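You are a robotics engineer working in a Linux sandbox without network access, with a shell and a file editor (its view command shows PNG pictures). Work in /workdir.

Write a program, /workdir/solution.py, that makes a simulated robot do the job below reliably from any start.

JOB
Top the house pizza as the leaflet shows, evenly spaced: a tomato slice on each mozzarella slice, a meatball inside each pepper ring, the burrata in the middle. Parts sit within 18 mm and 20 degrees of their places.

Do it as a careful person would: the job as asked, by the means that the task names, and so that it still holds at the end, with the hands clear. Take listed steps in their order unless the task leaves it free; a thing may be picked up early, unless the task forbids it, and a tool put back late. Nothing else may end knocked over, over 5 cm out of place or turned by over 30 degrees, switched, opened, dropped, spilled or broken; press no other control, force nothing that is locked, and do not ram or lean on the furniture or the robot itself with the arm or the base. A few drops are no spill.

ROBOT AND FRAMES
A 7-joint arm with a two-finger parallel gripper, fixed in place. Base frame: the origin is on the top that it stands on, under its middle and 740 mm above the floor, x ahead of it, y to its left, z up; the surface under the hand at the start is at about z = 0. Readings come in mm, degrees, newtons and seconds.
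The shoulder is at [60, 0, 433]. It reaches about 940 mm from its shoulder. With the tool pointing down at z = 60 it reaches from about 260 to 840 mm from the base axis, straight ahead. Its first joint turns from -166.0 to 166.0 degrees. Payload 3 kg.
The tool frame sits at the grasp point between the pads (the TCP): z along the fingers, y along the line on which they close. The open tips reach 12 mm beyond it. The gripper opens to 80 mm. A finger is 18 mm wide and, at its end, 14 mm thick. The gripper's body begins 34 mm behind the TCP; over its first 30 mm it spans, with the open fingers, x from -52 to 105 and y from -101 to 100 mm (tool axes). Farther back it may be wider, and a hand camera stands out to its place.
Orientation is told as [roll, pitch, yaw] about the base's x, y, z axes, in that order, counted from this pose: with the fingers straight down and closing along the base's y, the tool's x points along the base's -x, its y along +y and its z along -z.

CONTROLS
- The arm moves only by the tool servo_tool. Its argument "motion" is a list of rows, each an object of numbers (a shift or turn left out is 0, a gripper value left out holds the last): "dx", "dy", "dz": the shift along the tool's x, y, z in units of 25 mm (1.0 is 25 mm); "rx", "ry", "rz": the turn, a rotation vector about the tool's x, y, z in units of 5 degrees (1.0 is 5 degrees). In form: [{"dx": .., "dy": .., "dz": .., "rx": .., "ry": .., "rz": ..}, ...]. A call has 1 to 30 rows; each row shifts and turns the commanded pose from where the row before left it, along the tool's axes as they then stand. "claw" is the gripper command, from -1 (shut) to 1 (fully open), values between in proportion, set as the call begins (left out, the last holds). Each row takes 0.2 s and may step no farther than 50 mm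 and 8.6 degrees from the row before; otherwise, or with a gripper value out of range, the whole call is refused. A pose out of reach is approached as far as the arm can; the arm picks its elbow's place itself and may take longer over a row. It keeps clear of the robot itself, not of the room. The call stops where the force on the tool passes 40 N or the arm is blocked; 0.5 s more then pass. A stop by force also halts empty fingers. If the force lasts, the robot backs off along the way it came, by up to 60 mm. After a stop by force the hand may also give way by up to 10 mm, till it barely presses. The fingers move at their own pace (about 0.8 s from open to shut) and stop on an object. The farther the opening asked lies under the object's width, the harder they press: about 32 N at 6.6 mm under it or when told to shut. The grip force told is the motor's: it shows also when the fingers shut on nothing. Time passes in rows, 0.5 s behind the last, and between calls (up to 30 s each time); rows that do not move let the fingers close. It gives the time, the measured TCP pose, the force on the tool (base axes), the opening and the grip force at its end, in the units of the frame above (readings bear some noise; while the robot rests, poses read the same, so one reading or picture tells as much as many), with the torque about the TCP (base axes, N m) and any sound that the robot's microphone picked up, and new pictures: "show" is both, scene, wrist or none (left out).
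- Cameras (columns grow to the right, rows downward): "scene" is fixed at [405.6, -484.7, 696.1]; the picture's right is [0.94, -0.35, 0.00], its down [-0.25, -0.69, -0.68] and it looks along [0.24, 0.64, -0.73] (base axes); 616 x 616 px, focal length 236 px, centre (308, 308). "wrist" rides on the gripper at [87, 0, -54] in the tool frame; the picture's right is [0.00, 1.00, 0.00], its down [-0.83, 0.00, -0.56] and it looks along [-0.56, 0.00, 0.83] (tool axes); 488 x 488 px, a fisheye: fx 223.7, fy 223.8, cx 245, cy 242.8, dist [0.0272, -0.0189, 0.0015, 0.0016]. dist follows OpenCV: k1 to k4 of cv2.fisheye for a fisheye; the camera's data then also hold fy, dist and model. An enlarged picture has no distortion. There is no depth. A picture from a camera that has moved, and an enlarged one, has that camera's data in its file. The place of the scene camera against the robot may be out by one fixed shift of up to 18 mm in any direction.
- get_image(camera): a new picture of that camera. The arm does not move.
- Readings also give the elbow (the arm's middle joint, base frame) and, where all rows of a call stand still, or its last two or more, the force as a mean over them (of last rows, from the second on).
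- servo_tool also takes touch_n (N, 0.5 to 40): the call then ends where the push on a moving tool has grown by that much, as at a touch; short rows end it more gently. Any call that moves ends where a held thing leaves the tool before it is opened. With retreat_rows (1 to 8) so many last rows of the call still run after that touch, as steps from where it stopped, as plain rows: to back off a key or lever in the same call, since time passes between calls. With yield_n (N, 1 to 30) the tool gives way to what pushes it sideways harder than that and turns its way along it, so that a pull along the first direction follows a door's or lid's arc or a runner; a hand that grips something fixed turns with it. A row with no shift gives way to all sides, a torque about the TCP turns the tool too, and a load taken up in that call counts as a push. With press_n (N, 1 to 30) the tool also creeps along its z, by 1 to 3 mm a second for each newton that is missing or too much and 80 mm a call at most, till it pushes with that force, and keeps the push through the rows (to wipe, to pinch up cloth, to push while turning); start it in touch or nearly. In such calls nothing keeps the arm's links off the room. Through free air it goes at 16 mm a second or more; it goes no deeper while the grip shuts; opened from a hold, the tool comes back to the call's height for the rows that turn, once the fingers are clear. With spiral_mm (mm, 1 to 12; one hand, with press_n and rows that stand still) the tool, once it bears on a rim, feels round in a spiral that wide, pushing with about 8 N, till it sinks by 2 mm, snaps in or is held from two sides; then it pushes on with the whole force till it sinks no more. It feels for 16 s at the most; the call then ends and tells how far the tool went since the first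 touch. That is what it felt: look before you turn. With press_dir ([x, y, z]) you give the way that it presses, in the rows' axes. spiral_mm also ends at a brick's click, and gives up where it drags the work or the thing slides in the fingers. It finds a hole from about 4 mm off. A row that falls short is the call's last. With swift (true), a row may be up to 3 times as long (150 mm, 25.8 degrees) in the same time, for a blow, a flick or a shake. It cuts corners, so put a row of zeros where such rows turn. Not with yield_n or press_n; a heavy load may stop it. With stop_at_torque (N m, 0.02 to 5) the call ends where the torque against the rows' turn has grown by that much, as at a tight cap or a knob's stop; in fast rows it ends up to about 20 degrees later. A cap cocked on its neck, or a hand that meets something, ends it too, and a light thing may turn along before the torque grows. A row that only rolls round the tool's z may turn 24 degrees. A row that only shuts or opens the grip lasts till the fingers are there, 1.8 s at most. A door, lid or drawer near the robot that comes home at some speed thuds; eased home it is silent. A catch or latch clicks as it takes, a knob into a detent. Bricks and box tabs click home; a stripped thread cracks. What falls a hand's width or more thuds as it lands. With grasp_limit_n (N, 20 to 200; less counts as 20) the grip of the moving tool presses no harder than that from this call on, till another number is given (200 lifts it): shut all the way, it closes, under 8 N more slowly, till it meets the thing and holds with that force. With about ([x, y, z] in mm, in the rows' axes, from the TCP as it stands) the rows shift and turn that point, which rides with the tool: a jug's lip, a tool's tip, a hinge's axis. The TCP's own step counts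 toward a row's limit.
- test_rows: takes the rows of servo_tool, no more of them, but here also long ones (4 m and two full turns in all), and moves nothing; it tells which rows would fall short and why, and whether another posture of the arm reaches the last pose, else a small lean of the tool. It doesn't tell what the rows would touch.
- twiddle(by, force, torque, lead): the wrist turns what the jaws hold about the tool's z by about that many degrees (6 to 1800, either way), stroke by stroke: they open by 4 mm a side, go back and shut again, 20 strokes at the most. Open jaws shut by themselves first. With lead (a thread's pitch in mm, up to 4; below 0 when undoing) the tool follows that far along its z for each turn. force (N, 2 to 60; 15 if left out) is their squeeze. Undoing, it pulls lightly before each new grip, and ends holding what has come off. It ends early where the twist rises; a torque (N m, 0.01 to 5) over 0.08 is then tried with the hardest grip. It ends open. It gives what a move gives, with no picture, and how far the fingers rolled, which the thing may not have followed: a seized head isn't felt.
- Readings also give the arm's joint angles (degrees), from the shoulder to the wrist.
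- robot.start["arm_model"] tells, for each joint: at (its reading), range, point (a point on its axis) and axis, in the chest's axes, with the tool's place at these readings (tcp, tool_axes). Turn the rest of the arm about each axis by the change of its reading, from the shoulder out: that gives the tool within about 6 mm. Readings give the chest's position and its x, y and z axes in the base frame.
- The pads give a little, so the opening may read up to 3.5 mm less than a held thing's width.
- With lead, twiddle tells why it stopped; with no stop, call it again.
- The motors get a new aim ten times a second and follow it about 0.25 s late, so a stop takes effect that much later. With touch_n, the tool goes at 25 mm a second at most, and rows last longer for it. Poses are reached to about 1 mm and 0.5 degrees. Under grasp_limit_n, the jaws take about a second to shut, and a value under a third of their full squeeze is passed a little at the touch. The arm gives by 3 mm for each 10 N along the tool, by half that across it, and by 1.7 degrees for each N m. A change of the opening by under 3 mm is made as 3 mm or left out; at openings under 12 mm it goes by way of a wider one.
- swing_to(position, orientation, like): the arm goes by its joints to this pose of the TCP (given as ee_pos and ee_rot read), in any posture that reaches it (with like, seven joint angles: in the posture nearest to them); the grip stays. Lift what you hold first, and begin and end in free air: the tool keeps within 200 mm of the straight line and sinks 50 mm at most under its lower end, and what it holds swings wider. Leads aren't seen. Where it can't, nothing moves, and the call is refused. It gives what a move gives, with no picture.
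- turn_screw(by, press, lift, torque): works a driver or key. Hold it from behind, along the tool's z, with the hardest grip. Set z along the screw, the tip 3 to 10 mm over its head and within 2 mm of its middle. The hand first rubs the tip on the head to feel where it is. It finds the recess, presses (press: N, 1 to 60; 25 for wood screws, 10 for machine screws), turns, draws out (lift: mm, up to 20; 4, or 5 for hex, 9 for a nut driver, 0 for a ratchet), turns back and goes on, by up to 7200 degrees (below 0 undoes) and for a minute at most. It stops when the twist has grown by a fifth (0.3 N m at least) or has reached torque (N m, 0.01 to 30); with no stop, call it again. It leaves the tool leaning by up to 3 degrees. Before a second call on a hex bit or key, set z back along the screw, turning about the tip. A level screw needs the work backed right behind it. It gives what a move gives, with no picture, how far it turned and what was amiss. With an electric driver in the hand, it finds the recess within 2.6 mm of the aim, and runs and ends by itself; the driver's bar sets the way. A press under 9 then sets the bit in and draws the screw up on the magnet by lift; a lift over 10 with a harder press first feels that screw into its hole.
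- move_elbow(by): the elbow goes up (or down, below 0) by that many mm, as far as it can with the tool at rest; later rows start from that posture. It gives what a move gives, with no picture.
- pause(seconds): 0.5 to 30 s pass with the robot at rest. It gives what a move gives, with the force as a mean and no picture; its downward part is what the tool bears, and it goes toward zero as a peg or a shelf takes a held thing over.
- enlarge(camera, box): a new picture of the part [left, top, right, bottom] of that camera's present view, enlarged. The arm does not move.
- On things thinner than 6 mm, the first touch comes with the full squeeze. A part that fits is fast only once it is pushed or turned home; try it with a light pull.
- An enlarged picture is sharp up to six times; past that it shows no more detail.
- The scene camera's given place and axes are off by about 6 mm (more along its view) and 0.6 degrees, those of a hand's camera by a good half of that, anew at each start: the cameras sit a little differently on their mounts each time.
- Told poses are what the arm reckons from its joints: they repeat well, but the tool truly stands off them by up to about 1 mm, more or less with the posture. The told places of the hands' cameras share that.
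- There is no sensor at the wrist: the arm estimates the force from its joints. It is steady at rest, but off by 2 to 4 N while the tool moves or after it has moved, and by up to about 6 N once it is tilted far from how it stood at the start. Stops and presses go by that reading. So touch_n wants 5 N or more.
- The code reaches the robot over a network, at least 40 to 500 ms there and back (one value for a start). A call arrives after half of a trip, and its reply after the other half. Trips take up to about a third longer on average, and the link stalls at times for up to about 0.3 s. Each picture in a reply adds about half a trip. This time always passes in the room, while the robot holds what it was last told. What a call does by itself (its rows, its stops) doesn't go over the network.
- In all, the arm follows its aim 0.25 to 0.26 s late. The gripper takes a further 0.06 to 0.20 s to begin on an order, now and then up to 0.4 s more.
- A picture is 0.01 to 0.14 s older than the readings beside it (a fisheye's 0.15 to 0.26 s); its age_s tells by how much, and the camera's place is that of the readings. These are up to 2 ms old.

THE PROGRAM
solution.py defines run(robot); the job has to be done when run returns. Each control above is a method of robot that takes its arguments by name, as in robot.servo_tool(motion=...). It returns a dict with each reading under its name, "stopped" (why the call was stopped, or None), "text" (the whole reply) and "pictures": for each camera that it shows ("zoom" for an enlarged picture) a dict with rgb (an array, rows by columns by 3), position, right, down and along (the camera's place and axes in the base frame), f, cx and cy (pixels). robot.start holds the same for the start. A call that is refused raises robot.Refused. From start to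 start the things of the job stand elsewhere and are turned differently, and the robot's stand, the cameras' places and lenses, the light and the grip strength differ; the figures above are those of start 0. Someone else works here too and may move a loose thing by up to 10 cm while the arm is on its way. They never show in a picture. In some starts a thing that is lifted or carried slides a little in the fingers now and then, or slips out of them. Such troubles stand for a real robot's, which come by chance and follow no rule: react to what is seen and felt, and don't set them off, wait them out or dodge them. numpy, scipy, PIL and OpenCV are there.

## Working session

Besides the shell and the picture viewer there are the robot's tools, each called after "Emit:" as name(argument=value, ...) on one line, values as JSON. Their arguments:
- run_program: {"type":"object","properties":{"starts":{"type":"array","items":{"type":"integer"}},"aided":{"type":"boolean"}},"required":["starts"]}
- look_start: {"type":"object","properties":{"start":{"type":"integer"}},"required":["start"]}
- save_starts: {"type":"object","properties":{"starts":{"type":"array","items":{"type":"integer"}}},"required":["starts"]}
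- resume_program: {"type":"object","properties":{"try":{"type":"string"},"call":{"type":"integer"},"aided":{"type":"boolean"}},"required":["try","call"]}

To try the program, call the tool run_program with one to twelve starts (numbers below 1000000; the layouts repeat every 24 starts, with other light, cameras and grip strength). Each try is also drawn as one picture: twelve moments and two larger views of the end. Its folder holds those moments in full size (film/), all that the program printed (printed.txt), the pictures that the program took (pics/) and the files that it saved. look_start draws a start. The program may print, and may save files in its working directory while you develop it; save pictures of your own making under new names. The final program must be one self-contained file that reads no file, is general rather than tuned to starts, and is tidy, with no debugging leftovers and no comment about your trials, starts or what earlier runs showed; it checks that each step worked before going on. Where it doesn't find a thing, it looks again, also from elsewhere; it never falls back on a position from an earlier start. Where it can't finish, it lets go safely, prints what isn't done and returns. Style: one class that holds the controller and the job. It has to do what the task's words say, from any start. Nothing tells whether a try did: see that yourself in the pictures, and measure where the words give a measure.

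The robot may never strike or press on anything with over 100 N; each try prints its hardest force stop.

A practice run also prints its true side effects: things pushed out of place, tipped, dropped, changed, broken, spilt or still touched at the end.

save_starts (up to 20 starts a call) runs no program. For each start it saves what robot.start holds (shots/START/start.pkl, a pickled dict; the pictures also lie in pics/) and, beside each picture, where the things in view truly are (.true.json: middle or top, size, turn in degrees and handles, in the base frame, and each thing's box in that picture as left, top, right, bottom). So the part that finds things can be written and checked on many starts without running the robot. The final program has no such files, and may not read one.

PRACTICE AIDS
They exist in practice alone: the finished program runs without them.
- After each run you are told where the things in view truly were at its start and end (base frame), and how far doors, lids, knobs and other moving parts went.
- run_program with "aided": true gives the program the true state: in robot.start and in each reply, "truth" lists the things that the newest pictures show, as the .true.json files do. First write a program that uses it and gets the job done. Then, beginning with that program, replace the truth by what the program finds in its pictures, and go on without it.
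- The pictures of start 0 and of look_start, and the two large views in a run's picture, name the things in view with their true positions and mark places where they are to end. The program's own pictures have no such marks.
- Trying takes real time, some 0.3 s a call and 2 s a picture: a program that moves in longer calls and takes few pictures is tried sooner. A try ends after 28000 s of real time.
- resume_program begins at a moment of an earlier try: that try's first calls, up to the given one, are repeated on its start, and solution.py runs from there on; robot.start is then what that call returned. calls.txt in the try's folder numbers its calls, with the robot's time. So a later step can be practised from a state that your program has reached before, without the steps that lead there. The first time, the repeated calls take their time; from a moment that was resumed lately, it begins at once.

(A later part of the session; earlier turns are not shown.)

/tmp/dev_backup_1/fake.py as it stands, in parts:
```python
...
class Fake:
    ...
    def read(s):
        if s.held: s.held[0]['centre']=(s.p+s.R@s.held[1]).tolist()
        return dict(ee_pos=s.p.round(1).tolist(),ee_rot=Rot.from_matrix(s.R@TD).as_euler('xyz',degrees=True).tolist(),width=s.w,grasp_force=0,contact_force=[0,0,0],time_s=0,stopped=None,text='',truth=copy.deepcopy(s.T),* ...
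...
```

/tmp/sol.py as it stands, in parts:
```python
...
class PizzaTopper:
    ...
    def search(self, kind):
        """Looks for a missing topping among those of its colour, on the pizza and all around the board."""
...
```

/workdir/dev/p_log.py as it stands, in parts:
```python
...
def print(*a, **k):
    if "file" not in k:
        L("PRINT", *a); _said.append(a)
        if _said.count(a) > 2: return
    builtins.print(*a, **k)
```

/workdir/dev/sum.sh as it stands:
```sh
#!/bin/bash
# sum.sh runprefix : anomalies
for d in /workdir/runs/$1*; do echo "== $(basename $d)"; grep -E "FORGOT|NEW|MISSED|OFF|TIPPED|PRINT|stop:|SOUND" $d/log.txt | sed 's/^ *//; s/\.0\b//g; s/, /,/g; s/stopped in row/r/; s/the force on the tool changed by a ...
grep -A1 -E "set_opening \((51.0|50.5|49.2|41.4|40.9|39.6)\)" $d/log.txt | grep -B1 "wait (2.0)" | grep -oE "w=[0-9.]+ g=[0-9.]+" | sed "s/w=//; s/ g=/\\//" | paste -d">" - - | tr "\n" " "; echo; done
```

```bash
cd /workdir && sed -n 371,760p dev/p_see.py
```

```text
        if tipped is not None:
            fit = self.fit_outline(view, ball, self.settle(ball, view.eye, fit.centre)[0], tipped)
        fit.tilt_known, fit.tipped = known, tipped
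        return fit

    def describe(self, view, fit, outline, frame):
        """Adds to a fit how its inside is coloured, how uneven that is and what lies around it."""
        colour, middle = KINDS[fit.kind].colour, outline.mean(0)
        core = (0.62 * (outline - middle) * np.sqrt(np.linspace(0.02, 1, 8))[:, None, None]).reshape(-1, 3)
        maps = [view.clear] + [view.maps[name] for name in (colour, "pale", "green")]
        inside, rim, around = (self.sample(view, middle + offsets, *maps)
                               for offsets in (core, 0.88 * (outline - middle), 1.35 * (outline - middle)))
        shown = (inside[0] > 0.5) & self.in_sight(view.eye, middle + core)
        count = max(shown.sum(), 1)
        plane, values = np.c_[core @ frame.T, np.ones(len(core))] * shown[:, None], inside[1] * shown
        fit.relief = np.linalg.norm(values - plane @ np.linalg.lstsq(plane, values, rcond=None)[0]) / np.sqrt(count)
        fit.fill = inside[2 if colour == "white" else 1] @ shown / count
        fit.framed, fit.pale_rim = inside[0].mean(), rim[2].mean()
        fit.contrast = values.sum() / count - np.median(around[1])
        fit.ground = np.maximum(around[2], around[3]) @ around[0] / max(around[0].sum(), 1)

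    def seeded_fits(self, view):
        """The tomato slices on the pizza, where their five seeds tell them from the sauce."""
        cell, kind = CELL / 2, "tomato"
        grid, (clear, red, pallor) = self.overhead(view, self.pizza + 39 * UP, PAN_RADIUS, cell, view.clear,
                                                   view.maps["red"], view.logs[..., 1] - view.logs[..., 0])
        specks = (ndimage.gaussian_filter(pallor, 0.9) - ndimage.gaussian_filter(pallor, 2.5)) * (clear > 0.99)
        score = np.zeros_like(specks)
        for turn in range(0, 72, 8):
            shifts = np.round(SEED_RADIUS / cell * self.heading(turn + 36 * np.arange(10))[:, :2]).astype(int)
            around = np.array([np.roll(specks, shift, (0, 1)) for shift in shifts])
            score = np.maximum(score, around[::2].min(0) - np.maximum(around[1::2].max(0), 0))
        score *= self.ring_mean(red, clear, 0, 1.5 * SEED_RADIUS / cell) > 0.85
        return [self.new_fit(kind, grid[peak] - KINDS[kind].height / 2 * UP, 1.0, 1.0)
                for peak in self.peaks(score, 0.03, 25)]

    # ---------------------------------------------------------------- keeping track of the toppings

    @staticmethod
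    def alike(kind, items):
        """Those of the items that have the colour of a kind."""
        return [item for item in items if KINDS[item.kind].colour == KINDS[kind].colour]

    def off_line(self, view, fit, point):
        """How far a point lies from the line of sight to a fit."""
        return np.linalg.norm(np.cross(point - view.eye, self.unit(fit.centre - view.eye)))

    def slant(self, view, point):
        """The sine of the angle between the line of sight to a point and the vertical."""
        return self.apart(point, view.eye) / np.linalg.norm(point - view.eye)

    def convincing(self, view, fit, support):
        """Whether a fit shows a topping of its kind by itself, with at least that share of its outline."""
        spot, _ = self.settle(fit.kind, view.eye, fit.centre)
        reach = self.apart(spot, self.pizza)
        if fit.seen < 0.4 or fit.framed < 0.7 or fit.support < support or self.slant(view, fit.centre) > MOST_SLANT:
            return False
        if fit.kind == "ring":
            return fit.fill < 0.6
        if fit.kind == "tomato" and reach < SAUCE_RADIUS:
            return False
        return fit.fill > 0.8 and fit.contrast > 0.25 and (reach < PAN_RADIUS + 25 or fit.ground > 0.7)

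    def absent(self, view, fit):
        """Whether a fit shows that the topping which it started from is not there."""
        if fit.seen < 0.55 or self.slant(view, fit.centre) > 0.62:
            return False
        if fit.kind == "tomato" and self.on_sauce(fit.centre):
            return fit.fill < 0.4
        if fit.kind == "mozzarella" and self.nearest("tomato", fit.centre, 25):
            return fit.pale_rim < 0.08
        return fit.support < 0.45

    def stack_fits(self, view, base, top):
        """The fits of a mozzarella slice and of a tomato slice on it, near two guesses; none if there is no stack."""
        height = SAUCE_TOP + KINDS["mozzarella"].height
        under, over = (self.fit_outline(view, kind, np.r_[guess[:2], height + side * KINDS[kind].height / 2], UP)
                       for kind, guess, side in (("mozzarella", base, -1), ("tomato", top, 1)))
        covered = under.fill < 0.8 and under.pale_rim > 0.2 and over.fill > 0.4
        plain = all(fit.seen > 0.4 and fit.support > 0.48 for fit in (under, over))
        return [under, over] if covered and plain and self.apart(under.centre, over.centre) < 25 else []

    def sightings(self, view, checks):
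        """The toppings that a picture shows, starting with the fits made at the known ones."""
        fits = []

        def fresh(kind, point):
            return all(self.off_line(view, fit, point) > 18 for fit in self.alike(kind, fits))

        def add(found):
            for fit in found:
                if fresh(fit.kind, fit.centre):
                    fits.append(fit)

        add(fit for _, fit in checks if self.convincing(view, fit, 0.55))
        if self.apart(view.eye, self.pizza) < 1.2 * view.eye[2]:
            add(self.seeded_fits(view))
        guesses = [(kind, *self.settle(kind, view.eye, point)) for kind, point in self.candidates(view)]
        for kind, point, up in guesses:
            if fresh(kind, point):
                fit = self.fit_topping(view, kind, point, up)
                if self.convincing(view, fit, 0.65):
                    add([fit])
        slices = [(item.kind, item.centre) for item in self.things + fits]
        if min(self.surplus("tomato"), self.surplus("mozzarella")) < 0:
            slices += [guess[:2] for guess in guesses]
        for kind, point in slices:
            if kind == "tomato" and self.on_sauce(point) and fresh("mozzarella", point - 11 * UP):
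                base = self.nearest("mozzarella", point, 25)
                add(self.stack_fits(view, point if base is None else base.centre, point))
        return fits

    def ray(self, view, fit):
        """Two weighted equations in a topping's middle and the camera's mount error, from one sighting."""
        line = fit.centre - view.eye
        across = self.heading(self.bearing(fit.centre, view.eye) + 90)
        frame = np.array([across, np.cross(self.unit(line), across) / (1 + 6 * self.slant(view, fit.centre) ** 4)])
        mount = -np.c_[frame @ view.axes, np.radians(np.cross(line, frame) @ view.axes)]
        doubt = (0.3 + 0.002 * np.linalg.norm(line)) / (fit.seen * fit.support)
        return np.c_[frame, mount, frame @ fit.centre + mount @ self.mount_error] / doubt

    @staticmethod
    def bounds(centre, doubts):
        """Equations of the same form that hold a topping near a point, with a doubt for each axis."""
        return np.c_[np.eye(3), np.zeros((3, 6)), centre] / np.array(doubts)[:, None]

    def new_thing(self, kind, centre, doubt, closest):
        """A topping resting near a point; closest is the distance from which its kind is known."""
        height, up = self.resting(kind, centre)
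        thing = SimpleNamespace(kind=kind, centre=np.r_[centre[:2], height], up=up, tipped=None, tries=0,
                                closest=closest, missed=None)
        self.unsettle([thing], doubt)
        return thing

    def unsettle(self, things, doubt):
        """Drops the sightings of toppings that may have shifted since."""
        for thing in things:
            thing.rays = [self.bounds(thing.centre, (doubt, doubt, np.inf))]

    def locate(self, thing):
        """Places a topping by its sightings: at its resting height, or higher once a try has failed there."""
        rays = np.vstack(thing.rays)

        def solve(height, doubt):
            rows = np.vstack([rays, self.bounds(height * UP, (np.inf, np.inf, doubt))])
            return np.linalg.lstsq(rows[:, :3], rows[:, 9] - rows[:, 3:9] @ self.mount_error, rcond=None)[0]

        for _ in range(2):
            height, thing.up = self.resting(thing.kind, thing.centre, thing.tipped)
            thing.centre = solve(height, 0.05)
        free = solve(height, 5.0)
        if thing.tries > 1 and free[2] > height + 3:
            thing.centre = free

    def calibrate(self):
        """Finds how the hand camera sits on its mount, from toppings seen from several poses before any was touched."""
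        rows = [np.c_[np.diag(1 / MOUNT_DOUBT), np.zeros(6)]]
        for thing in self.things:
            height_doubt = 1 + 20 * np.hypot(*thing.up[:2])
            own = np.vstack(thing.rays + [self.bounds(thing.centre, (np.inf, np.inf, height_doubt))])
            rows.append(own[:, 3:] - own[:, :3] @ np.linalg.lstsq(own[:, :3], own[:, 3:], rcond=None)[0])
        rows = np.vstack(rows)
        self.mount_error, _ = self.robust_fit(rows[:, :6], rows[:, 6], np.ones(len(rows), bool), 100 * MOUNT_DOUBT, 3.0)

    def surplus(self, kind):
        """How many more toppings of a kind are known than the leaflet asks for."""
        return sum(item.kind == kind for item in self.things + [self.held] if item) - len(STEPS[kind])

    def forget(self, thing):
        self.things = [other for other in self.things if other is not thing]

    def miss(self, thing, direction):
        """Forgets a topping that is one too many, or that was also missed from another direction."""
        twice = thing.missed is not None and self.angle(thing.missed, direction) > OTHER_VIEW
        if twice or self.surplus(thing.kind) > 0:
            self.forget(thing)
        elif thing.missed is None:
            thing.missed = direction

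    def identify(self, thing, fit, distance):
        """Notes whether a ball is tipped, and tells a burrata from a mozzarella slice by that or by its knot."""
        tipped = None if self.rightings >= MOST_RIGHTINGS else fit.tipped if fit.tilt_known else thing.tipped
        if KINDS[fit.kind].colour == "white":
            burrata = self.seated("burrata", self.pizza)
            if fit.fill < 0.8 or not (burrata is None or burrata is thing):
                thing.kind, tipped = "mozzarella", None
            elif tipped is not None:
                thing.kind, thing.closest = "burrata", np.inf
            elif distance < thing.closest:
                thing.kind, thing.closest = "burrata" if fit.relief > 0.046 else "mozzarella", distance
        if (tipped is None) != (thing.tipped is None):
            self.unsettle([thing], 10)
        thing.tipped = tipped

    def absorb(self, view):
        """Updates the known toppings from a picture: adds new ones, and drops those that are plainly gone."""
        checks = [(thing, self.fit_topping(view, thing.kind, thing.centre, thing.up)) for thing in self.things
                  if self.sample(view, thing.centre[None], view.clear)[0] > 0.5
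                  and self.slant(view, thing.centre) < MOST_SLANT]
        found = []
        for fit in self.sightings(view, checks):
            distance = np.linalg.norm(fit.centre - view.eye)
            alike = self.alike(fit.kind, self.things)
            thing = min(alike, key=lambda other: self.off_line(view, fit, other.centre), default=None)
            offset = np.inf if thing is None else self.off_line(view, fit, thing.centre)
            if offset > 28:
                thing = self.new_thing(fit.kind, self.settle(fit.kind, view.eye, fit.centre)[0], 30, np.inf)
                self.things.append(thing)
            elif offset > (4 + 0.025 * distance) * (1 if self.touched else 2):
                self.unsettle([thing], 30)
            self.identify(thing, fit, distance)
            thing.rays.append(self.ray(view, fit))
            thing.missed = None
            found.append(thing)
        for thing, fit in checks:
            if not self.among(thing, found) and self.absent(view, fit):
                self.miss(thing, view.eye - thing.centre)
        if not self.touched:
            self.calibrate()
        for thing in sorted(self.things, key=lambda other: other.kind == "tomato"):
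            self.locate(thing)
```

Emit:
run_program(starts=[58,82,106,77,95,87], aided=true)

```text
start 58: the program ran to its end; ended at 715 s after 445 calls; force stops 0; side effects: none; picture: runs/029_start58/film.png
truly, at the start (base frame, mm): mozzarella slice middle [419.0, 129.0, 18.0], turned 118.0 degrees; mozzarella slice middle [317.0, 155.0, 18.0], turned 170.0 degrees; mozzarella slice middle [229.0, 156.0, 18.0], turned 129.0 degrees; vine tomato slice middle [502.0, 180.0, 5.0], turned 27.0 degrees; vine tomato slice middle [398.0, 44.0, 17.0], turned 109.0 degrees; vine tomato slice middle [229.0, 68.0, 17.0], turned -129.0 degrees; yellow pepper ring middle [405.0, 547.0, 19.0], turned -133.0 degrees; yellow pepper ring middle [317.0, 546.0, 19.0], turned -50.0 degrees; yellow pepper ring middle [229.0, 548.0, 19.0], turned 87.0 degrees; beef meatball middle [476.0, 533.0, 14.0], turned -116.0 degrees; beef meatball middle [337.0, 628.0, 26.0], turned -13.0 degrees; beef meatball middle [109.0, 645.0, 15.0], turned -101.0 degrees; burrata middle [195.0, 630.0, 34.0], turned 90.0 degrees; sauced pizza middle [305.0, 350.0, 21.0], turned 90.0 degrees; topping board middle [300.0, 350.0, 6.0], turned 90.0 degrees
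truly, at the end (base frame, mm): mozzarella slice middle [231.0, 351.0, 29.0], turned 89.0 degrees; mozzarella slice middle [338.0, 288.0, 29.0], turned -154.0 degrees; mozzarella slice middle [340.0, 413.0, 29.0], turned 127.0 degrees; vine tomato slice middle [339.0, 414.0, 40.0], turned 35.0 degrees; vine tomato slice middle [231.0, 351.0, 40.0], turned 72.0 degrees; vine tomato slice middle [339.0, 288.0, 40.0], turned -166.0 degrees; yellow pepper ring middle [267.0, 413.0, 30.0], turned -102.0 degrees; yellow pepper ring middle [375.0, 351.0, 30.0], turned -146.0 degrees; yellow pepper ring middle [267.0, 289.0, 30.0], turned -138.0 degrees; beef meatball middle [375.0, 351.0, 37.0], turned -121.0 degrees; beef meatball middle [265.0, 288.0, 37.0], turned -13.0 degrees; beef meatball middle [266.0, 412.0, 37.0], turned -37.0 degrees; burrata middle [303.0, 350.0, 45.0], turned 87.0 degrees; sauced pizza middle [305.0, 350.0, 21.0], turned 90.0 degrees; topping board middle [300.0, 350.0, 6.0], turned 90.0 degrees; house pizza leaflet middle [-13.0, 554.0, 133.0], turned 94.0 degrees
The pizza is topped.
END bu2 mo2 mo3 mo1 ri2 ri2 ri2 to2 to2 to3 me4 me2 me3 t 715.0 cpu 41

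start 82: the program ran to its end; ended at 771 s after 480 calls; force stops 0; side effects: none; picture: runs/029_start82/film.png
truly, at the start (base frame, mm): mozzarella slice middle [419.0, 129.0, 18.0], turned 118.0 degrees; mozzarella slice middle [317.0, 155.0, 18.0], turned 170.0 degrees; mozzarella slice middle [229.0, 156.0, 18.0], turned 129.0 degrees; vine tomato slice middle [502.0, 180.0, 5.0], turned 27.0 degrees; vine tomato slice middle [398.0, 44.0, 17.0], turned 109.0 degrees; vine tomato slice middle [229.0, 68.0, 17.0], turned -129.0 degrees; yellow pepper ring middle [405.0, 547.0, 19.0], turned -133.0 degrees; yellow pepper ring middle [317.0, 546.0, 19.0], turned -50.0 degrees; yellow pepper ring middle [229.0, 548.0, 19.0], turned 87.0 degrees; beef meatball middle [476.0, 533.0, 14.0], turned -116.0 degrees; beef meatball middle [337.0, 628.0, 26.0], turned -13.0 degrees; beef meatball middle [109.0, 645.0, 15.0], turned -101.0 degrees; burrata middle [195.0, 630.0, 34.0], turned 90.0 degrees; sauced pizza middle [305.0, 350.0, 21.0], turned 90.0 degrees; topping board middle [300.0, 350.0, 6.0], turned 90.0 degrees; house pizza leaflet middle [-13.0, 554.0, 133.0], turned 94.0 degrees
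truly, at the end (base frame, mm): mozzarella slice middle [341.0, 287.0, 29.0], turned 161.0 degrees; mozzarella slice middle [236.0, 349.0, 29.0], turned 133.0 degrees; mozzarella slice middle [343.0, 412.0, 29.0], turned 127.0 degrees; vine tomato slice middle [342.0, 286.0, 40.0], turned 95.0 degrees; vine tomato slice middle [237.0, 348.0, 40.0], turned 71.0 degrees; vine tomato slice middle [344.0, 410.0, 40.0], turned -132.0 degrees; yellow pepper ring middle [271.0, 288.0, 30.0], turned -162.0 degrees; yellow pepper ring middle [270.0, 413.0, 30.0], turned -26.0 degrees; yellow pepper ring middle [377.0, 349.0, 30.0], turned 164.0 degrees; beef meatball middle [377.0, 347.0, 37.0], turned -118.0 degrees; beef meatball middle [272.0, 288.0, 37.0], turned -11.0 degrees; beef meatball middle [271.0, 413.0, 37.0], turned -40.0 degrees; burrata middle [306.0, 351.0, 45.0], turned 93.0 degrees; sauced pizza middle [305.0, 350.0, 21.0], turned 90.0 degrees; topping board middle [300.0, 350.0, 6.0], turned 90.0 degrees; house pizza leaflet middle [-13.0, 554.0, 133.0], turned 94.0 degrees
Setback: the ring is not between the fingers.
The pizza is topped.
END bu1 mo3 mo1 mo2 ri2 ri1 ri1 to4 to2 to4 me3 me3 me2 t 770.5 cpu 44

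start 106: the program ran to its end; ended at 645 s after 416 calls; force stops 0; side effects: none; picture: runs/029_start106/film.png
truly, at the start (base frame, mm): mozzarella slice middle [419.0, 129.0, 18.0], turned 118.0 degrees; mozzarella slice middle [317.0, 155.0, 18.0], turned 170.0 degrees; mozzarella slice middle [229.0, 156.0, 18.0], turned 129.0 degrees; vine tomato slice middle [502.0, 180.0, 5.0], turned 27.0 degrees; vine tomato slice middle [398.0, 44.0, 17.0], turned 109.0 degrees; vine tomato slice middle [229.0, 68.0, 17.0], turned -129.0 degrees; yellow pepper ring middle [405.0, 547.0, 19.0], turned -133.0 degrees; yellow pepper ring middle [317.0, 546.0, 19.0], turned -49.0 degrees; yellow pepper ring middle [229.0, 548.0, 19.0], turned 87.0 degrees; beef meatball middle [476.0, 533.0, 14.0], turned -116.0 degrees; beef meatball middle [337.0, 628.0, 26.0], turned -13.0 degrees; beef meatball middle [109.0, 645.0, 15.0], turned -101.0 degrees; burrata middle [195.0, 630.0, 34.0], turned 90.0 degrees; house pizza leaflet middle [-13.0, 554.0, 133.0], turned 94.0 degrees; sauced pizza middle [305.0, 350.0, 21.0], turned 90.0 degrees; topping board middle [300.0, 350.0, 6.0], turned 90.0 degrees
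truly, at the end (base frame, mm): mozzarella slice middle [234.0, 349.0, 29.0], turned 89.0 degrees; mozzarella slice middle [340.0, 287.0, 29.0], turned -155.0 degrees; mozzarella slice middle [342.0, 412.0, 29.0], turned 127.0 degrees; vine tomato slice middle [341.0, 411.0, 40.0], turned 29.0 degrees; vine tomato slice middle [235.0, 347.0, 40.0], turned 72.0 degrees; vine tomato slice middle [341.0, 285.0, 40.0], turned -165.0 degrees; yellow pepper ring middle [376.0, 349.0, 30.0], turned -42.0 degrees; yellow pepper ring middle [268.0, 413.0, 30.0], turned -26.0 degrees; yellow pepper ring middle [269.0, 287.0, 30.0], turned 42.0 degrees; beef meatball middle [376.0, 347.0, 37.0], turned -115.0 degrees; beef meatball middle [268.0, 288.0, 37.0], turned -14.0 degrees; beef meatball middle [268.0, 411.0, 37.0], turned -37.0 degrees; burrata middle [305.0, 350.0, 45.0], turned 87.0 degrees; sauced pizza middle [305.0, 350.0, 21.0], turned 90.0 degrees; topping board middle [300.0, 350.0, 6.0], turned 90.0 degrees; house pizza leaflet middle [-13.0, 554.0, 133.0], turned 94.0 degrees
The pizza is topped.
END bu0 mo1 mo1 mo1 ri1 ri1 ri1 to4 to3 to1 me1 me3 me2 t 644.9 cpu 42

start 77: the program ran to its end; ended at 670 s after 381 calls; force stops 0; side effects: none; picture: runs/029_start77/film.png
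truly, at the start (base frame, mm): mozzarella slice middle [405.0, 306.0, 18.0], turned -24.0 degrees; mozzarella slice middle [317.0, 305.0, 18.0], turned 170.0 degrees; mozzarella slice middle [229.0, 306.0, 18.0], turned 129.0 degrees; vine tomato slice middle [523.0, 373.0, 5.0], turned 158.0 degrees; vine tomato slice middle [317.0, 219.0, 17.0], turned 17.0 degrees; vine tomato slice middle [229.0, 218.0, 17.0], turned -129.0 degrees; yellow pepper ring middle [405.0, 697.0, 19.0], turned -133.0 degrees; yellow pepper ring middle [317.0, 696.0, 19.0], turned -50.0 degrees; yellow pepper ring middle [229.0, 698.0, 19.0], turned 87.0 degrees; beef meatball middle [501.0, 592.0, 14.0], turned -162.0 degrees; beef meatball middle [337.0, 778.0, 26.0], turned -13.0 degrees; beef meatball middle [225.0, 757.0, 26.0], turned 177.0 degrees; burrata middle [121.0, 782.0, 22.0], turned -134.0 degrees; sauced pizza middle [305.0, 500.0, 21.0], turned 90.0 degrees; topping board middle [300.0, 500.0, 6.0], turned 90.0 degrees
truly, at the end (base frame, mm): mozzarella slice middle [342.0, 438.0, 29.0], turned -3.0 degrees; mozzarella slice middle [343.0, 562.0, 29.0], turned 171.0 degrees; mozzarella slice middle [233.0, 500.0, 29.0], turned -165.0 degrees; vine tomato slice middle [233.0, 499.0, 40.0], turned -143.0 degrees; vine tomato slice middle [342.0, 437.0, 40.0], turned 70.0 degrees; vine tomato slice middle [343.0, 562.0, 40.0], turned -129.0 degrees; yellow pepper ring middle [271.0, 563.0, 30.0], turned 166.0 degrees; yellow pepper ring middle [271.0, 439.0, 30.0], turned -86.0 degrees; yellow pepper ring middle [377.0, 499.0, 30.0], turned 162.0 degrees; beef meatball middle [271.0, 439.0, 37.0], turned -158.0 degrees; beef meatball middle [272.0, 561.0, 37.0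], turned 4.0 degrees; beef meatball middle [378.0, 499.0, 37.0], turned 176.0 degrees; burrata middle [305.0, 501.0, 45.0], turned -133.0 degrees; sauced pizza middle [305.0, 500.0, 21.0], turned 90.0 degrees; topping board middle [300.0, 500.0, 6.0], turned 90.0 degrees; house pizza leaflet middle [16.0, 496.0, 133.0], turned 89.0 degrees
The pizza is topped.
END bu1 mo0 mo1 mo2 ri2 ri1 ri2 to1 to1 to2 me2 me1 me3 t 669.7 cpu 35

start 95: the program ran to its end; ended at 801 s after 431 calls; force stops 0; side effects: none; picture: runs/029_start95/film.png
truly, at the start (base frame, mm): mozzarella slice middle [405.0, 38.0, 16.0], turned -164.0 degrees; mozzarella slice middle [298.0, 133.0, 18.0], turned 125.0 degrees; mozzarella slice middle [237.0, 196.0, 18.0], turned 84.0 degrees; vine tomato slice middle [592.0, 111.0, 5.0], turned -57.0 degrees; vine tomato slice middle [222.0, 72.0, 17.0], turned -104.0 degrees; vine tomato slice middle [175.0, 134.0, 17.0], turned -174.0 degrees; yellow pepper ring middle [638.0, 348.0, 19.0], turned -178.0 degrees; yellow pepper ring middle [575.0, 410.0, 19.0], turned -94.0 degrees; yellow pepper ring middle [482.0, 498.0, 19.0], turned -80.0 degrees; beef meatball middle [742.0, 356.0, 14.0], turned 96.0 degrees; beef meatball middle [647.0, 453.0, 26.0], turned -58.0 degrees; beef meatball middle [618.0, 499.0, 26.0], turned 129.0 degrees; burrata middle [537.0, 569.0, 34.0], turned 173.0 degrees; sauced pizza middle [428.0, 279.0, 21.0], turned 45.0 degrees; topping board middle [424.0, 283.0, 6.0], turned 45.0 degrees; house pizza leaflet middle [201.0, 464.0, 133.0], turned 47.0 degrees
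truly, at the end (base frame, mm): mozzarella slice middle [378.0, 329.0, 29.0], turned -170.0 degrees; mozzarella slice middle [498.0, 298.0, 29.0], turned 107.0 degrees; mozzarella slice middle [411.0, 210.0, 29.0], turned 86.0 degrees; vine tomato slice middle [378.0, 327.0, 40.0], turned -18.0 degrees; vine tomato slice middle [410.0, 210.0, 40.0], turned -104.0 degrees; vine tomato slice middle [498.0, 299.0, 40.0], turned -175.0 degrees; yellow pepper ring middle [359.0, 261.0, 30.0], turned 140.0 degrees; yellow pepper ring middle [480.0, 229.0, 30.0], turned -24.0 degrees; yellow pepper ring middle [448.0, 351.0, 30.0], turned -75.0 degrees; beef meatball middle [481.0, 229.0, 37.0], turned 92.0 degrees; beef meatball middle [448.0, 352.0, 37.0], turned -56.0 degrees; beef meatball middle [358.0, 262.0, 37.0], turned 125.0 degrees; burrata middle [429.0, 281.0, 45.0], turned 175.0 degrees; sauced pizza middle [428.0, 279.0, 21.0], turned 45.0 degrees; topping board middle [424.0, 283.0, 6.0], turned 45.0 degrees; house pizza leaflet middle [201.0, 464.0, 133.0], turned 47.0 degrees
Setback: the ring is not between the fingers.
The pizza is topped.
END bu2 mo1 mo2 mo1 ri1 ri1 ri3 to3 to1 to1 me2 me2 me4 t 800.3 cpu 36

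start 87: the program ran to its end; ended at 700 s after 373 calls; force stops 0; side effects: none; picture: runs/029_start87/film.png
truly, at the start (base frame, mm): mozzarella slice middle [344.0, 283.0, 18.0], turned -174.0 degrees; mozzarella slice middle [267.0, 305.0, 18.0], turned 170.0 degrees; mozzarella slice middle [179.0, 306.0, 18.0], turned 129.0 degrees; vine tomato slice middle [503.0, 316.0, 5.0], turned -73.0 degrees; vine tomato slice middle [359.0, 195.0, 17.0], turned 22.0 degrees; vine tomato slice middle [179.0, 218.0, 17.0], turned -129.0 degrees; yellow pepper ring middle [355.0, 697.0, 19.0], turned -133.0 degrees; yellow pepper ring middle [267.0, 696.0, 19.0], turned -50.0 degrees; yellow pepper ring middle [179.0, 698.0, 19.0], turned 87.0 degrees; beef meatball middle [433.0, 709.0, 14.0], turned 26.0 degrees; beef meatball middle [284.0, 805.0, 26.0], turned 57.0 degrees; beef meatball middle [226.0, 799.0, 26.0], turned -56.0 degrees; burrata middle [127.0, 780.0, 34.0], turned -26.0 degrees; sauced pizza middle [255.0, 500.0, 21.0], turned 90.0 degrees; topping board middle [250.0, 500.0, 6.0], turned 90.0 degrees
truly, at the end (base frame, mm): mozzarella slice middle [292.0, 561.0, 29.0], turned -177.0 degrees; mozzarella slice middle [292.0, 437.0, 29.0], turned -177.0 degrees; mozzarella slice middle [185.0, 500.0, 29.0], turned -172.0 degrees; vine tomato slice middle [185.0, 500.0, 40.0], turned -141.0 degrees; vine tomato slice middle [291.0, 561.0, 40.0], turned 21.0 degrees; vine tomato slice middle [291.0, 437.0, 40.0], turned -150.0 degrees; yellow pepper ring middle [221.0, 438.0, 30.0], turned -165.0 degrees; yellow pepper ring middle [327.0, 499.0, 30.0], turned 25.0 degrees; yellow pepper ring middle [219.0,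 561.0, 30.0], turned 94.0 degrees; beef meatball middle [328.0, 498.0, 37.0], turned 26.0 degrees; beef meatball middle [218.0, 561.0, 37.0], turned -49.0 degrees; beef meatball middle [224.0, 438.0, 37.0], turned -64.0 degrees; burrata middle [254.0, 501.0, 45.0], turned -25.0 degrees; sauced pizza middle [255.0, 500.0, 21.0], turned 90.0 degrees; topping board middle [250.0, 500.0, 6.0], turned 90.0 degrees; house pizza leaflet middle [-22.0, 529.0, 133.0], turned 91.0 degrees
The pizza is topped.
END bu1 mo2 mo1 mo2 ri2 ri1 ri1 to2 to1 to1 me5 me2 me2 t 699.6 cpu 37
```

```bash
cd /workdir && ls runs | tail -8 && cd dev && ./sum.sh 029 170 14
```

```text
028_start62
028_start71
029_start106
029_start58
029_start77
029_start82
029_start87
029_start95
== 029_start106
TIPPED <meatball [108.2,644.8,15.4]> [-1,0,0] err [-0.8,-0.2,0.4,104]
TIPPED <meatball [108.3,644.7,15.4]> [-1,0,0] err [-0.7,-0.3,0.4,104]
TIPPED <meatball [179.6,639,27.4]> [-1,-0.1,0] err [-0.4,-1,0.4,80]
TIPPED <meatball [179.6,639.1,27.4]> [-1,-0.1,0] err [-0.4,-0.9,0.4,80]
PRINT The pizza is topped.
50.2/1.6>50.2/1.3 50.1/1.3>50.1/1.4 50.3/1.3>50.3/1.7 41.6/0.9>41.6/0.8 40.6/1.3>40.4/1.1 40.7/1.4>40.7/1.0 
== 029_start58
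TIPPED <meatball [107.6,644.3,15.4]> [-1,0,0] err [-1.4,-0.7,0.4,104]
TIPPED <meatball [107.8,644,15.4]> [-1,0,0] err [-1.2,-1,0.4,104]
TIPPED <meatball [179.9,639.5,27.4]> [-1,-0.1,0] err [-0.1,-1.5,0.4,80]
TIPPED <meatball [180,640.3,27.4]> [-1,-0.1,0] err [0,-0.7,0.4,80]
TIPPED <meatball [179.9,640.6,27.4]> [-1,-0.1,0] err [-0.1,-0.4,0.4,80]
PRINT The pizza is topped.
50.0/0.7>50.0/1.0 49.8/1.6>49.6/1.4 50.8/1.0>50.8/1.8 41.2/0.9>41.2/0.3 39.9/2.4>39.9/1.4 41.2/0.8>41.2/0.6 
== 029_start77
PRINT The pizza is topped.
50.7/1.2>50.3/1.0 50.0/1.9>50.0/1.1 51.0/0.2>51.0/0.8 41.5/1.1>41.3/0.4 35.5/8.8>41.7/1.0 41.3/1.5>41.0/1.6 
== 029_start82
stop: r 2: the held thing left the tool; the commanded pose is now the measured one [234.2,348.8,83,24.2,0.3,-0.3] [66.1,27.7,-0.3,152,10.2,0.8,31.4] [-0.6,1.5,0.5]
PRINT Setback: the ring is not between the fingers.
NEW <ring [234.6,615.6,18.5]> err [1.6,-1.4,-0.5,0]
TIPPED <meatball [110.6,644.2,15.4]> [-1,0,0] err [1.6,-0.8,0.4,104]
TIPPED <meatball [110.7,644.8,15.4]> [-1,0,0] err [1.7,-0.2,0.4,104]
TIPPED <meatball [182.5,639.4,27.4]> [-1,-0.1,0] err [1.5,0.4,0.4,80]
TIPPED <meatball [182.1,638.6,27.3]> [-1,-0.3,0] err [1.1,-0.4,0.3,80]
TIPPED <meatball [182.1,638.2,27.3]> [-1,-0.3,0] err [1.1,-0.8,0.3,80]
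PRINT The pizza is topped.
49.7/1.1>49.7/1.6 50.8/0.5>50.8/1.1 51.1/1.8>51.1/0.5 40.9/0.8>40.9/0.5 41.3/0.6>41.3/0.6 41.6/0.9>41.6/0.7 
== 029_start87
PRINT The pizza is topped.
51.0/2.7>50.4/1.0 49.9/1.7>49.9/1.0 51.4/1.4>51.2/1.2 40.6/1.2>40.6/1.0 40.8/1.3>40.6/1.0 40.8/1.7>40.6/1.2 
== 029_start95
PRINT Setback: the ring is not between the fingers.
NEW <ring [559.6,554.9,18.5]> err [0.6,-0.1,-0.5,0]
PRINT The pizza is topped.
51.3/1.1>51.0/0.7 45.2/8.4>51.0/0.8 45.8/8.8>51.3/1.2 41.5/0.8>41.5/0.7 41.2/1.8>40.9/1.0 41.5/0.6>41.2/0.5 
```

View /workdir/runs/029_start58/film.png

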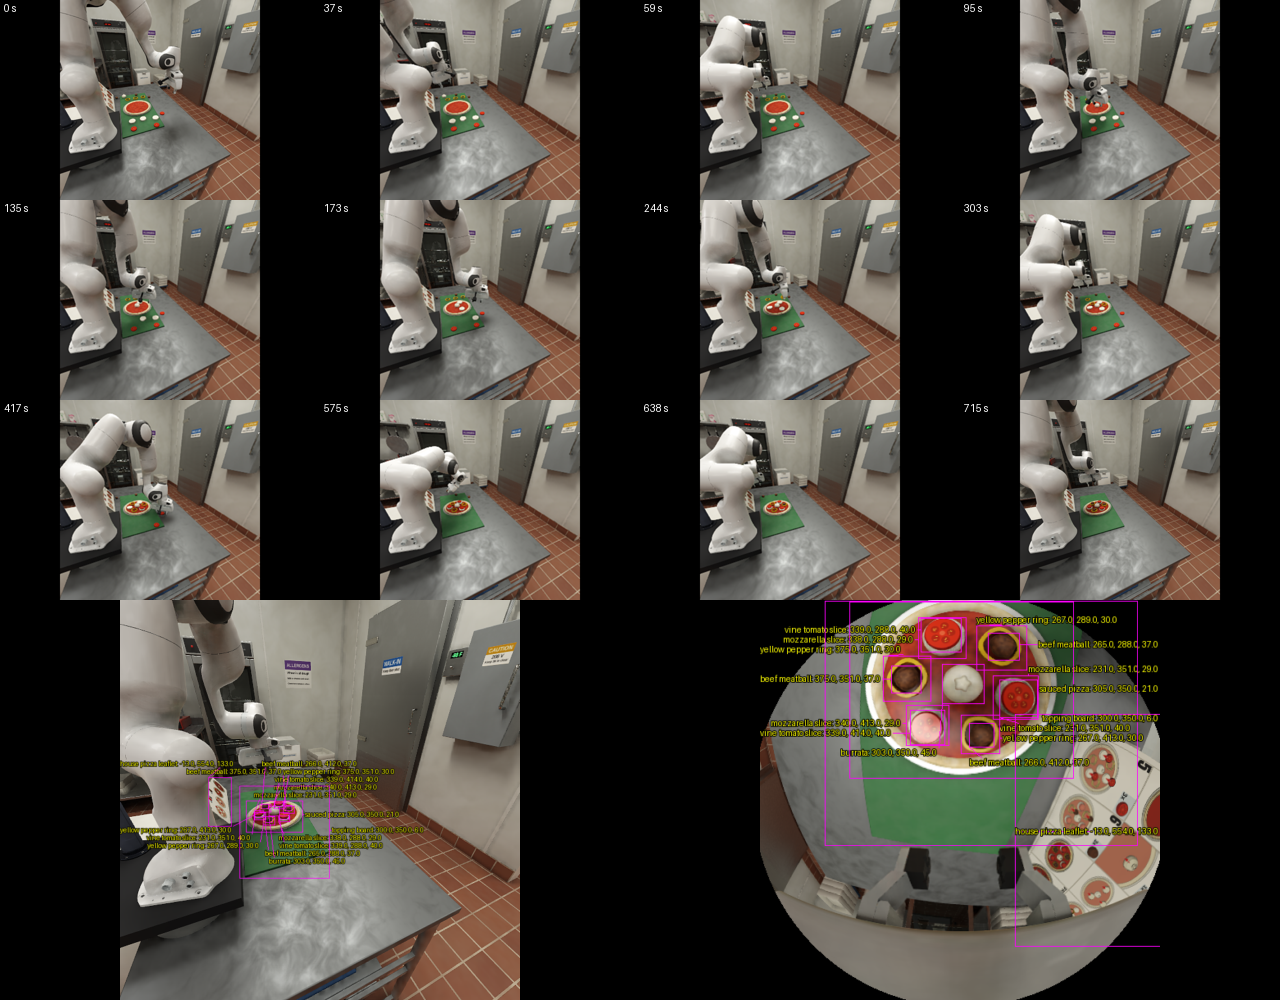

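```bash
cd /workdir/dev && cat x_grip.py | head -60; cat sum.sh; grep -n "set_opening\|wait" ../runs/029_start95/log.txt | sed -n 1,50p | cut -c1-150
```

```text
def run(robot):
    c = PizzaTopper(robot); c.survey(); rng = np.random.default_rng(1)
    def so(w, rows=[{}]):
        r = c.reading = robot.servo_tool(motion=rows, claw=float(w / 40 - 1)); return r
    def s(r): return f"{r['width']}/{r['grasp_force']}"
    for thing in [t for t in c.things if t.kind in ("tomato", "mozzarella")]:
        try:
            c.look_at(thing.centre); _, grasp, opening = c.plan_grasp(thing)
            if grasp is None: continue
            so(opening); c.travel(c.backed_off(grasp, HOVER)); c.look(); _, grasp, opening = c.plan_grasp(thing, like=grasp)
            c.travel(c.backed_off(grasp, HOVER)); c.lower(grasp)
        except Setback: c.withdraw(); continue
        W = 2 * KINDS[thing.kind].radius
        for depth in DEPTHS:
            out = []
            for _ in range(COUNT):
                a = so(W - depth, [{"dx": 0.002}]); b = robot.pause(seconds=0.5); out.append(s(a) + ">" + s(b))
                so(W + rng.uniform(5, 14))
            L("REPEAT", thing.kind[:3], W - depth, *out)
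        c.withdraw()
DEPTHS, COUNT = (2.0, 3.0, 4.0), 6
#!/bin/bash
# sum.sh runprefix : anomalies
for d in /workdir/runs/$1*; do echo "== $(basename $d)"; grep -E "FORGOT|NEW|MISSED|OFF|TIPPED|PRINT|stop:|SOUND" $d/log.txt | sed 's/^ *//; s/\.0\b//g; s/, /,/g; s/stopped in row/r/; s/the force on the tool changed by as much as was asked; the commanded pos/TOUCH/' | cut -c1-${2:-110} | uniq | head -${3:-8}
grep -A1 -E "set_opening \((51.0|50.5|49.2|41.4|40.9|39.6)\)" $d/log.txt | grep -B1 "wait (2.0)" | grep -oE "w=[0-9.]+ g=[0-9.]+" | sed "s/w=//; s/ g=/\\//" | paste -d">" - - | tr "\n" " "; echo; done
20:   set_opening (64.0) -> None cpu=0.0 w=64.1 g=0.1 F=[-0.4, 0.8, -0.1]
26:   set_opening (44.0) -> None cpu=0.0 w=46.7 g=9.1 F=[0.5, 0.3, 1.5]
27:   wait (2.0) -> None cpu=0.0 w=46.7 g=10.0 F=[0.5, 0.2, 1.6]
38:   set_opening (57.0) -> None cpu=0.0 w=56.5 g=0.0 F=[0.5, 0.5, -0.6]
51:   set_opening (68.0) -> None cpu=0.0 w=67.6 g=0.1 F=[-0.5, 0.4, 0.7]
57:   set_opening (51.0) -> None cpu=0.0 w=51.3 g=1.1 F=[1.4, -0.2, -1.1]
58:   wait (2.0) -> None cpu=0.0 w=51.0 g=0.7 F=[1.5, -0.2, -1.0]
59:   wait (0.5) -> None cpu=0.0 w=51.0 g=0.6 F=[1.6, -0.1, -1.1]
60:   wait (0.5) -> None cpu=0.0 w=51.0 g=0.8 F=[1.6, -0.1, -1.1]
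61:   wait (0.5) -> None cpu=0.0 w=51.0 g=1.0 F=[1.7, -0.2, -1.1]
62:   wait (0.5) -> None cpu=0.0 w=51.0 g=0.9 F=[1.8, -0.1, -1.1]
63:    wait (0.5) -> None cpu=0.0 w=51.0 g=0.9 F=[1.0, -0.1, -1.0]
64:    wait (0.5) -> None cpu=0.0 w=51.0 g=1.6 F=[1.1, -0.1, -1.1]
66:    wait (0.5) -> None cpu=0.0 w=51.0 g=0.6 F=[0.5, 0.1, -1.1]
67:    wait (0.5) -> None cpu=0.0 w=51.0 g=0.4 F=[0.5, 0.1, -1.1]
68:    wait (0.5) -> None cpu=0.0 w=51.0 g=1.0 F=[0.6, 0.1, -1.2]
69:    wait (0.5) -> None cpu=0.0 w=51.0 g=0.9 F=[0.6, 0.1, -1.1]
74:    wait (0.5) -> None cpu=0.0 w=51.0 g=0.6 F=[-0.5, 1.0, -0.2]
75:    wait (0.5) -> None cpu=0.0 w=51.0 g=0.6 F=[-0.6, 1.0, -0.3]
76:    wait (0.5) -> None cpu=0.0 w=51.0 g=0.6 F=[-0.5, 1.1, -0.2]
77:    wait (0.5) -> None cpu=0.0 w=51.0 g=1.0 F=[-0.5, 1.0, -0.2]
84:   set_opening (61.0) -> None cpu=0.0 w=60.9 g=0.1 F=[0.5, 0.7, 0.7]
96:   set_opening (68.0) -> None cpu=0.0 w=67.9 g=0.0 F=[1.1, 0.4, 0.6]
102:   set_opening (51.0) -> None cpu=0.0 w=45.2 g=8.4 F=[0.5, 0.6, 0.5]
103:   wait (2.0) -> None cpu=0.0 w=51.0 g=0.8 F=[0.5, 0.4, 0.8]
104:   wait (0.5) -> None cpu=0.0 w=51.0 g=0.1 F=[0.4, 0.5, 0.7]
105:   wait (0.5) -> None cpu=0.0 w=51.0 g=0.3 F=[0.3, 0.5, 0.8]
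106:   wait (0.5) -> None cpu=0.0 w=51.0 g=0.7 F=[0.4, 0.6, 0.8]
107:   wait (0.5) -> None cpu=0.0 w=51.0 g=0.5 F=[0.3, 0.6, 0.8]
108:    wait (0.5) -> None cpu=0.0 w=51.0 g=0.1 F=[0.4, -0.3, -1.0]
109:    wait (0.5) -> None cpu=0.0 w=51.0 g=0.8 F=[0.4, -0.3, -1.1]
110:    wait (0.5) -> None cpu=0.0 w=51.0 g=1.0 F=[0.4, -0.4, -1.0]
111:    wait (0.5) -> None cpu=0.0 w=51.0 g=0.6 F=[0.4, -0.3, -1.1]
116:    wait (0.5) -> None cpu=0.0 w=51.0 g=0.2 F=[0.4, 1.3, 0.6]
117:    wait (0.5) -> None cpu=0.0 w=51.0 g=0.9 F=[0.3, 1.3, 0.7]
118:    wait (0.5) -> None cpu=0.0 w=51.0 g=0.4 F=[0.4, 1.3, 0.6]
119:    wait (0.5) -> None cpu=0.0 w=51.0 g=0.6 F=[0.5, 1.3, 0.7]
126:   set_opening (61.0) -> None cpu=0.0 w=60.9 g=0.0 F=[0.1, 1.0, 0.4]
137:   set_opening (68.0) -> None cpu=0.0 w=67.9 g=0.0 F=[0.7, 0.4, -1.3]
143:   set_opening (51.0) -> None cpu=0.0 w=45.8 g=8.8 F=[0.4, 0.6, 1.2]
144:   wait (2.0) -> None cpu=0.0 w=51.3 g=1.2 F=[0.0, 0.7, 0.5]
149:    wait (0.5) -> None cpu=0.0 w=51.3 g=0.5 F=[1.3, 0.6, -0.1]
150:    wait (0.5) -> None cpu=0.0 w=51.3 g=0.6 F=[1.4, 0.5, -0.2]
151:    wait (0.5) -> None cpu=0.0 w=51.3 g=0.2 F=[1.4, 0.5, -0.1]
152:    wait (0.5) -> None cpu=0.0 w=51.3 g=0.6 F=[1.3, 0.5, -0.2]
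157:    wait (0.5) -> None cpu=0.0 w=51.3 g=0.7 F=[0.7, 1.4, -1.3]
158:    wait (0.5) -> None cpu=0.0 w=51.3 g=1.2 F=[0.6, 1.3, -1.3]
159:    wait (0.5) -> None cpu=0.0 w=51.3 g=0.1 F=[0.6, 1.4, -1.2]
160:    wait (0.5) -> None cpu=0.0 w=51.3 g=1.0 F=[0.7, 1.3, -1.3]
163:   set_opening (61.0) -> None cpu=0.0 w=61.2 g=0.1 F=[0.2, 0.8, 0.3]
```

```bash
cd /workdir/dev && cat > over.py <<'E'
import glob,re
for kind,g in (("mozz","51.0"),("tom","41.4")):
    rows=[];n=0
    for f in sorted(glob.glob('/workdir/runs/02[4-9]*/log.txt')):
        L=open(f).read().split('\n')
        for i,l in enumerate(L):
            m=re.search(r'set_opening \(%s\).*w=([\d.]+) g=([\d.]+)'%g,l)
            if m and 'wait (2.0)' in L[i+1]:
                n+=1
                w,F=map(float,m.groups())
                m2=re.search(r'w=([\d.]+) g=([\d.]+)',L[i+1])
                if F>3.2 or w<float(g)-2.5: rows.append((f.split('/')[3],w,F,m2.groups()))
    print(kind,n,len(rows))
    for r in rows: print('  ',r)
E
python over.py; cat ../runs/029_start95/calls.txt | sed -n 1,6p; ls ../runs/029_start95
```

```text
mozz 105 10
   ('024_start1', 48.3, 2.6, ('51.0', '0.6'))
   ('025_start15', 50.5, 6.2, ('51.3', '0.6'))
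   ('025_start16', 48.7, 3.3, ('51.2', '0.4'))
   ('025_start16', 48.7, 4.0, ('51.2', '1.2'))
   ('025_start16', 48.4, 2.9, ('51.0', '1.0'))
   ('026_start23', 48.0, 27.7, ('51.5', '0.8'))
   ('028_start62', 45.6, 1.0, ('50.8', '1.7'))
   ('028_start62', 45.3, 1.1, ('51.1', '1.2'))
   ('029_start95', 45.2, 8.4, ('51.0', '0.8'))
   ('029_start95', 45.8, 8.8, ('51.3', '1.2'))
tom 45 2
   ('028_start120', 34.5, 10.0, ('41.1', '0.4'))
   ('029_start77', 35.5, 8.8, ('41.7', '1.0'))
1 1.4 s servo_tool
2 2.5 s servo_tool
3 5.1 s servo_tool
4 6.2 s servo_tool
5 8.8 s servo_tool
6 11.1 s servo_tool
calls.txt
film
film.png
log.txt
meta.jsonl
pics
printed.txt
solution.py
```

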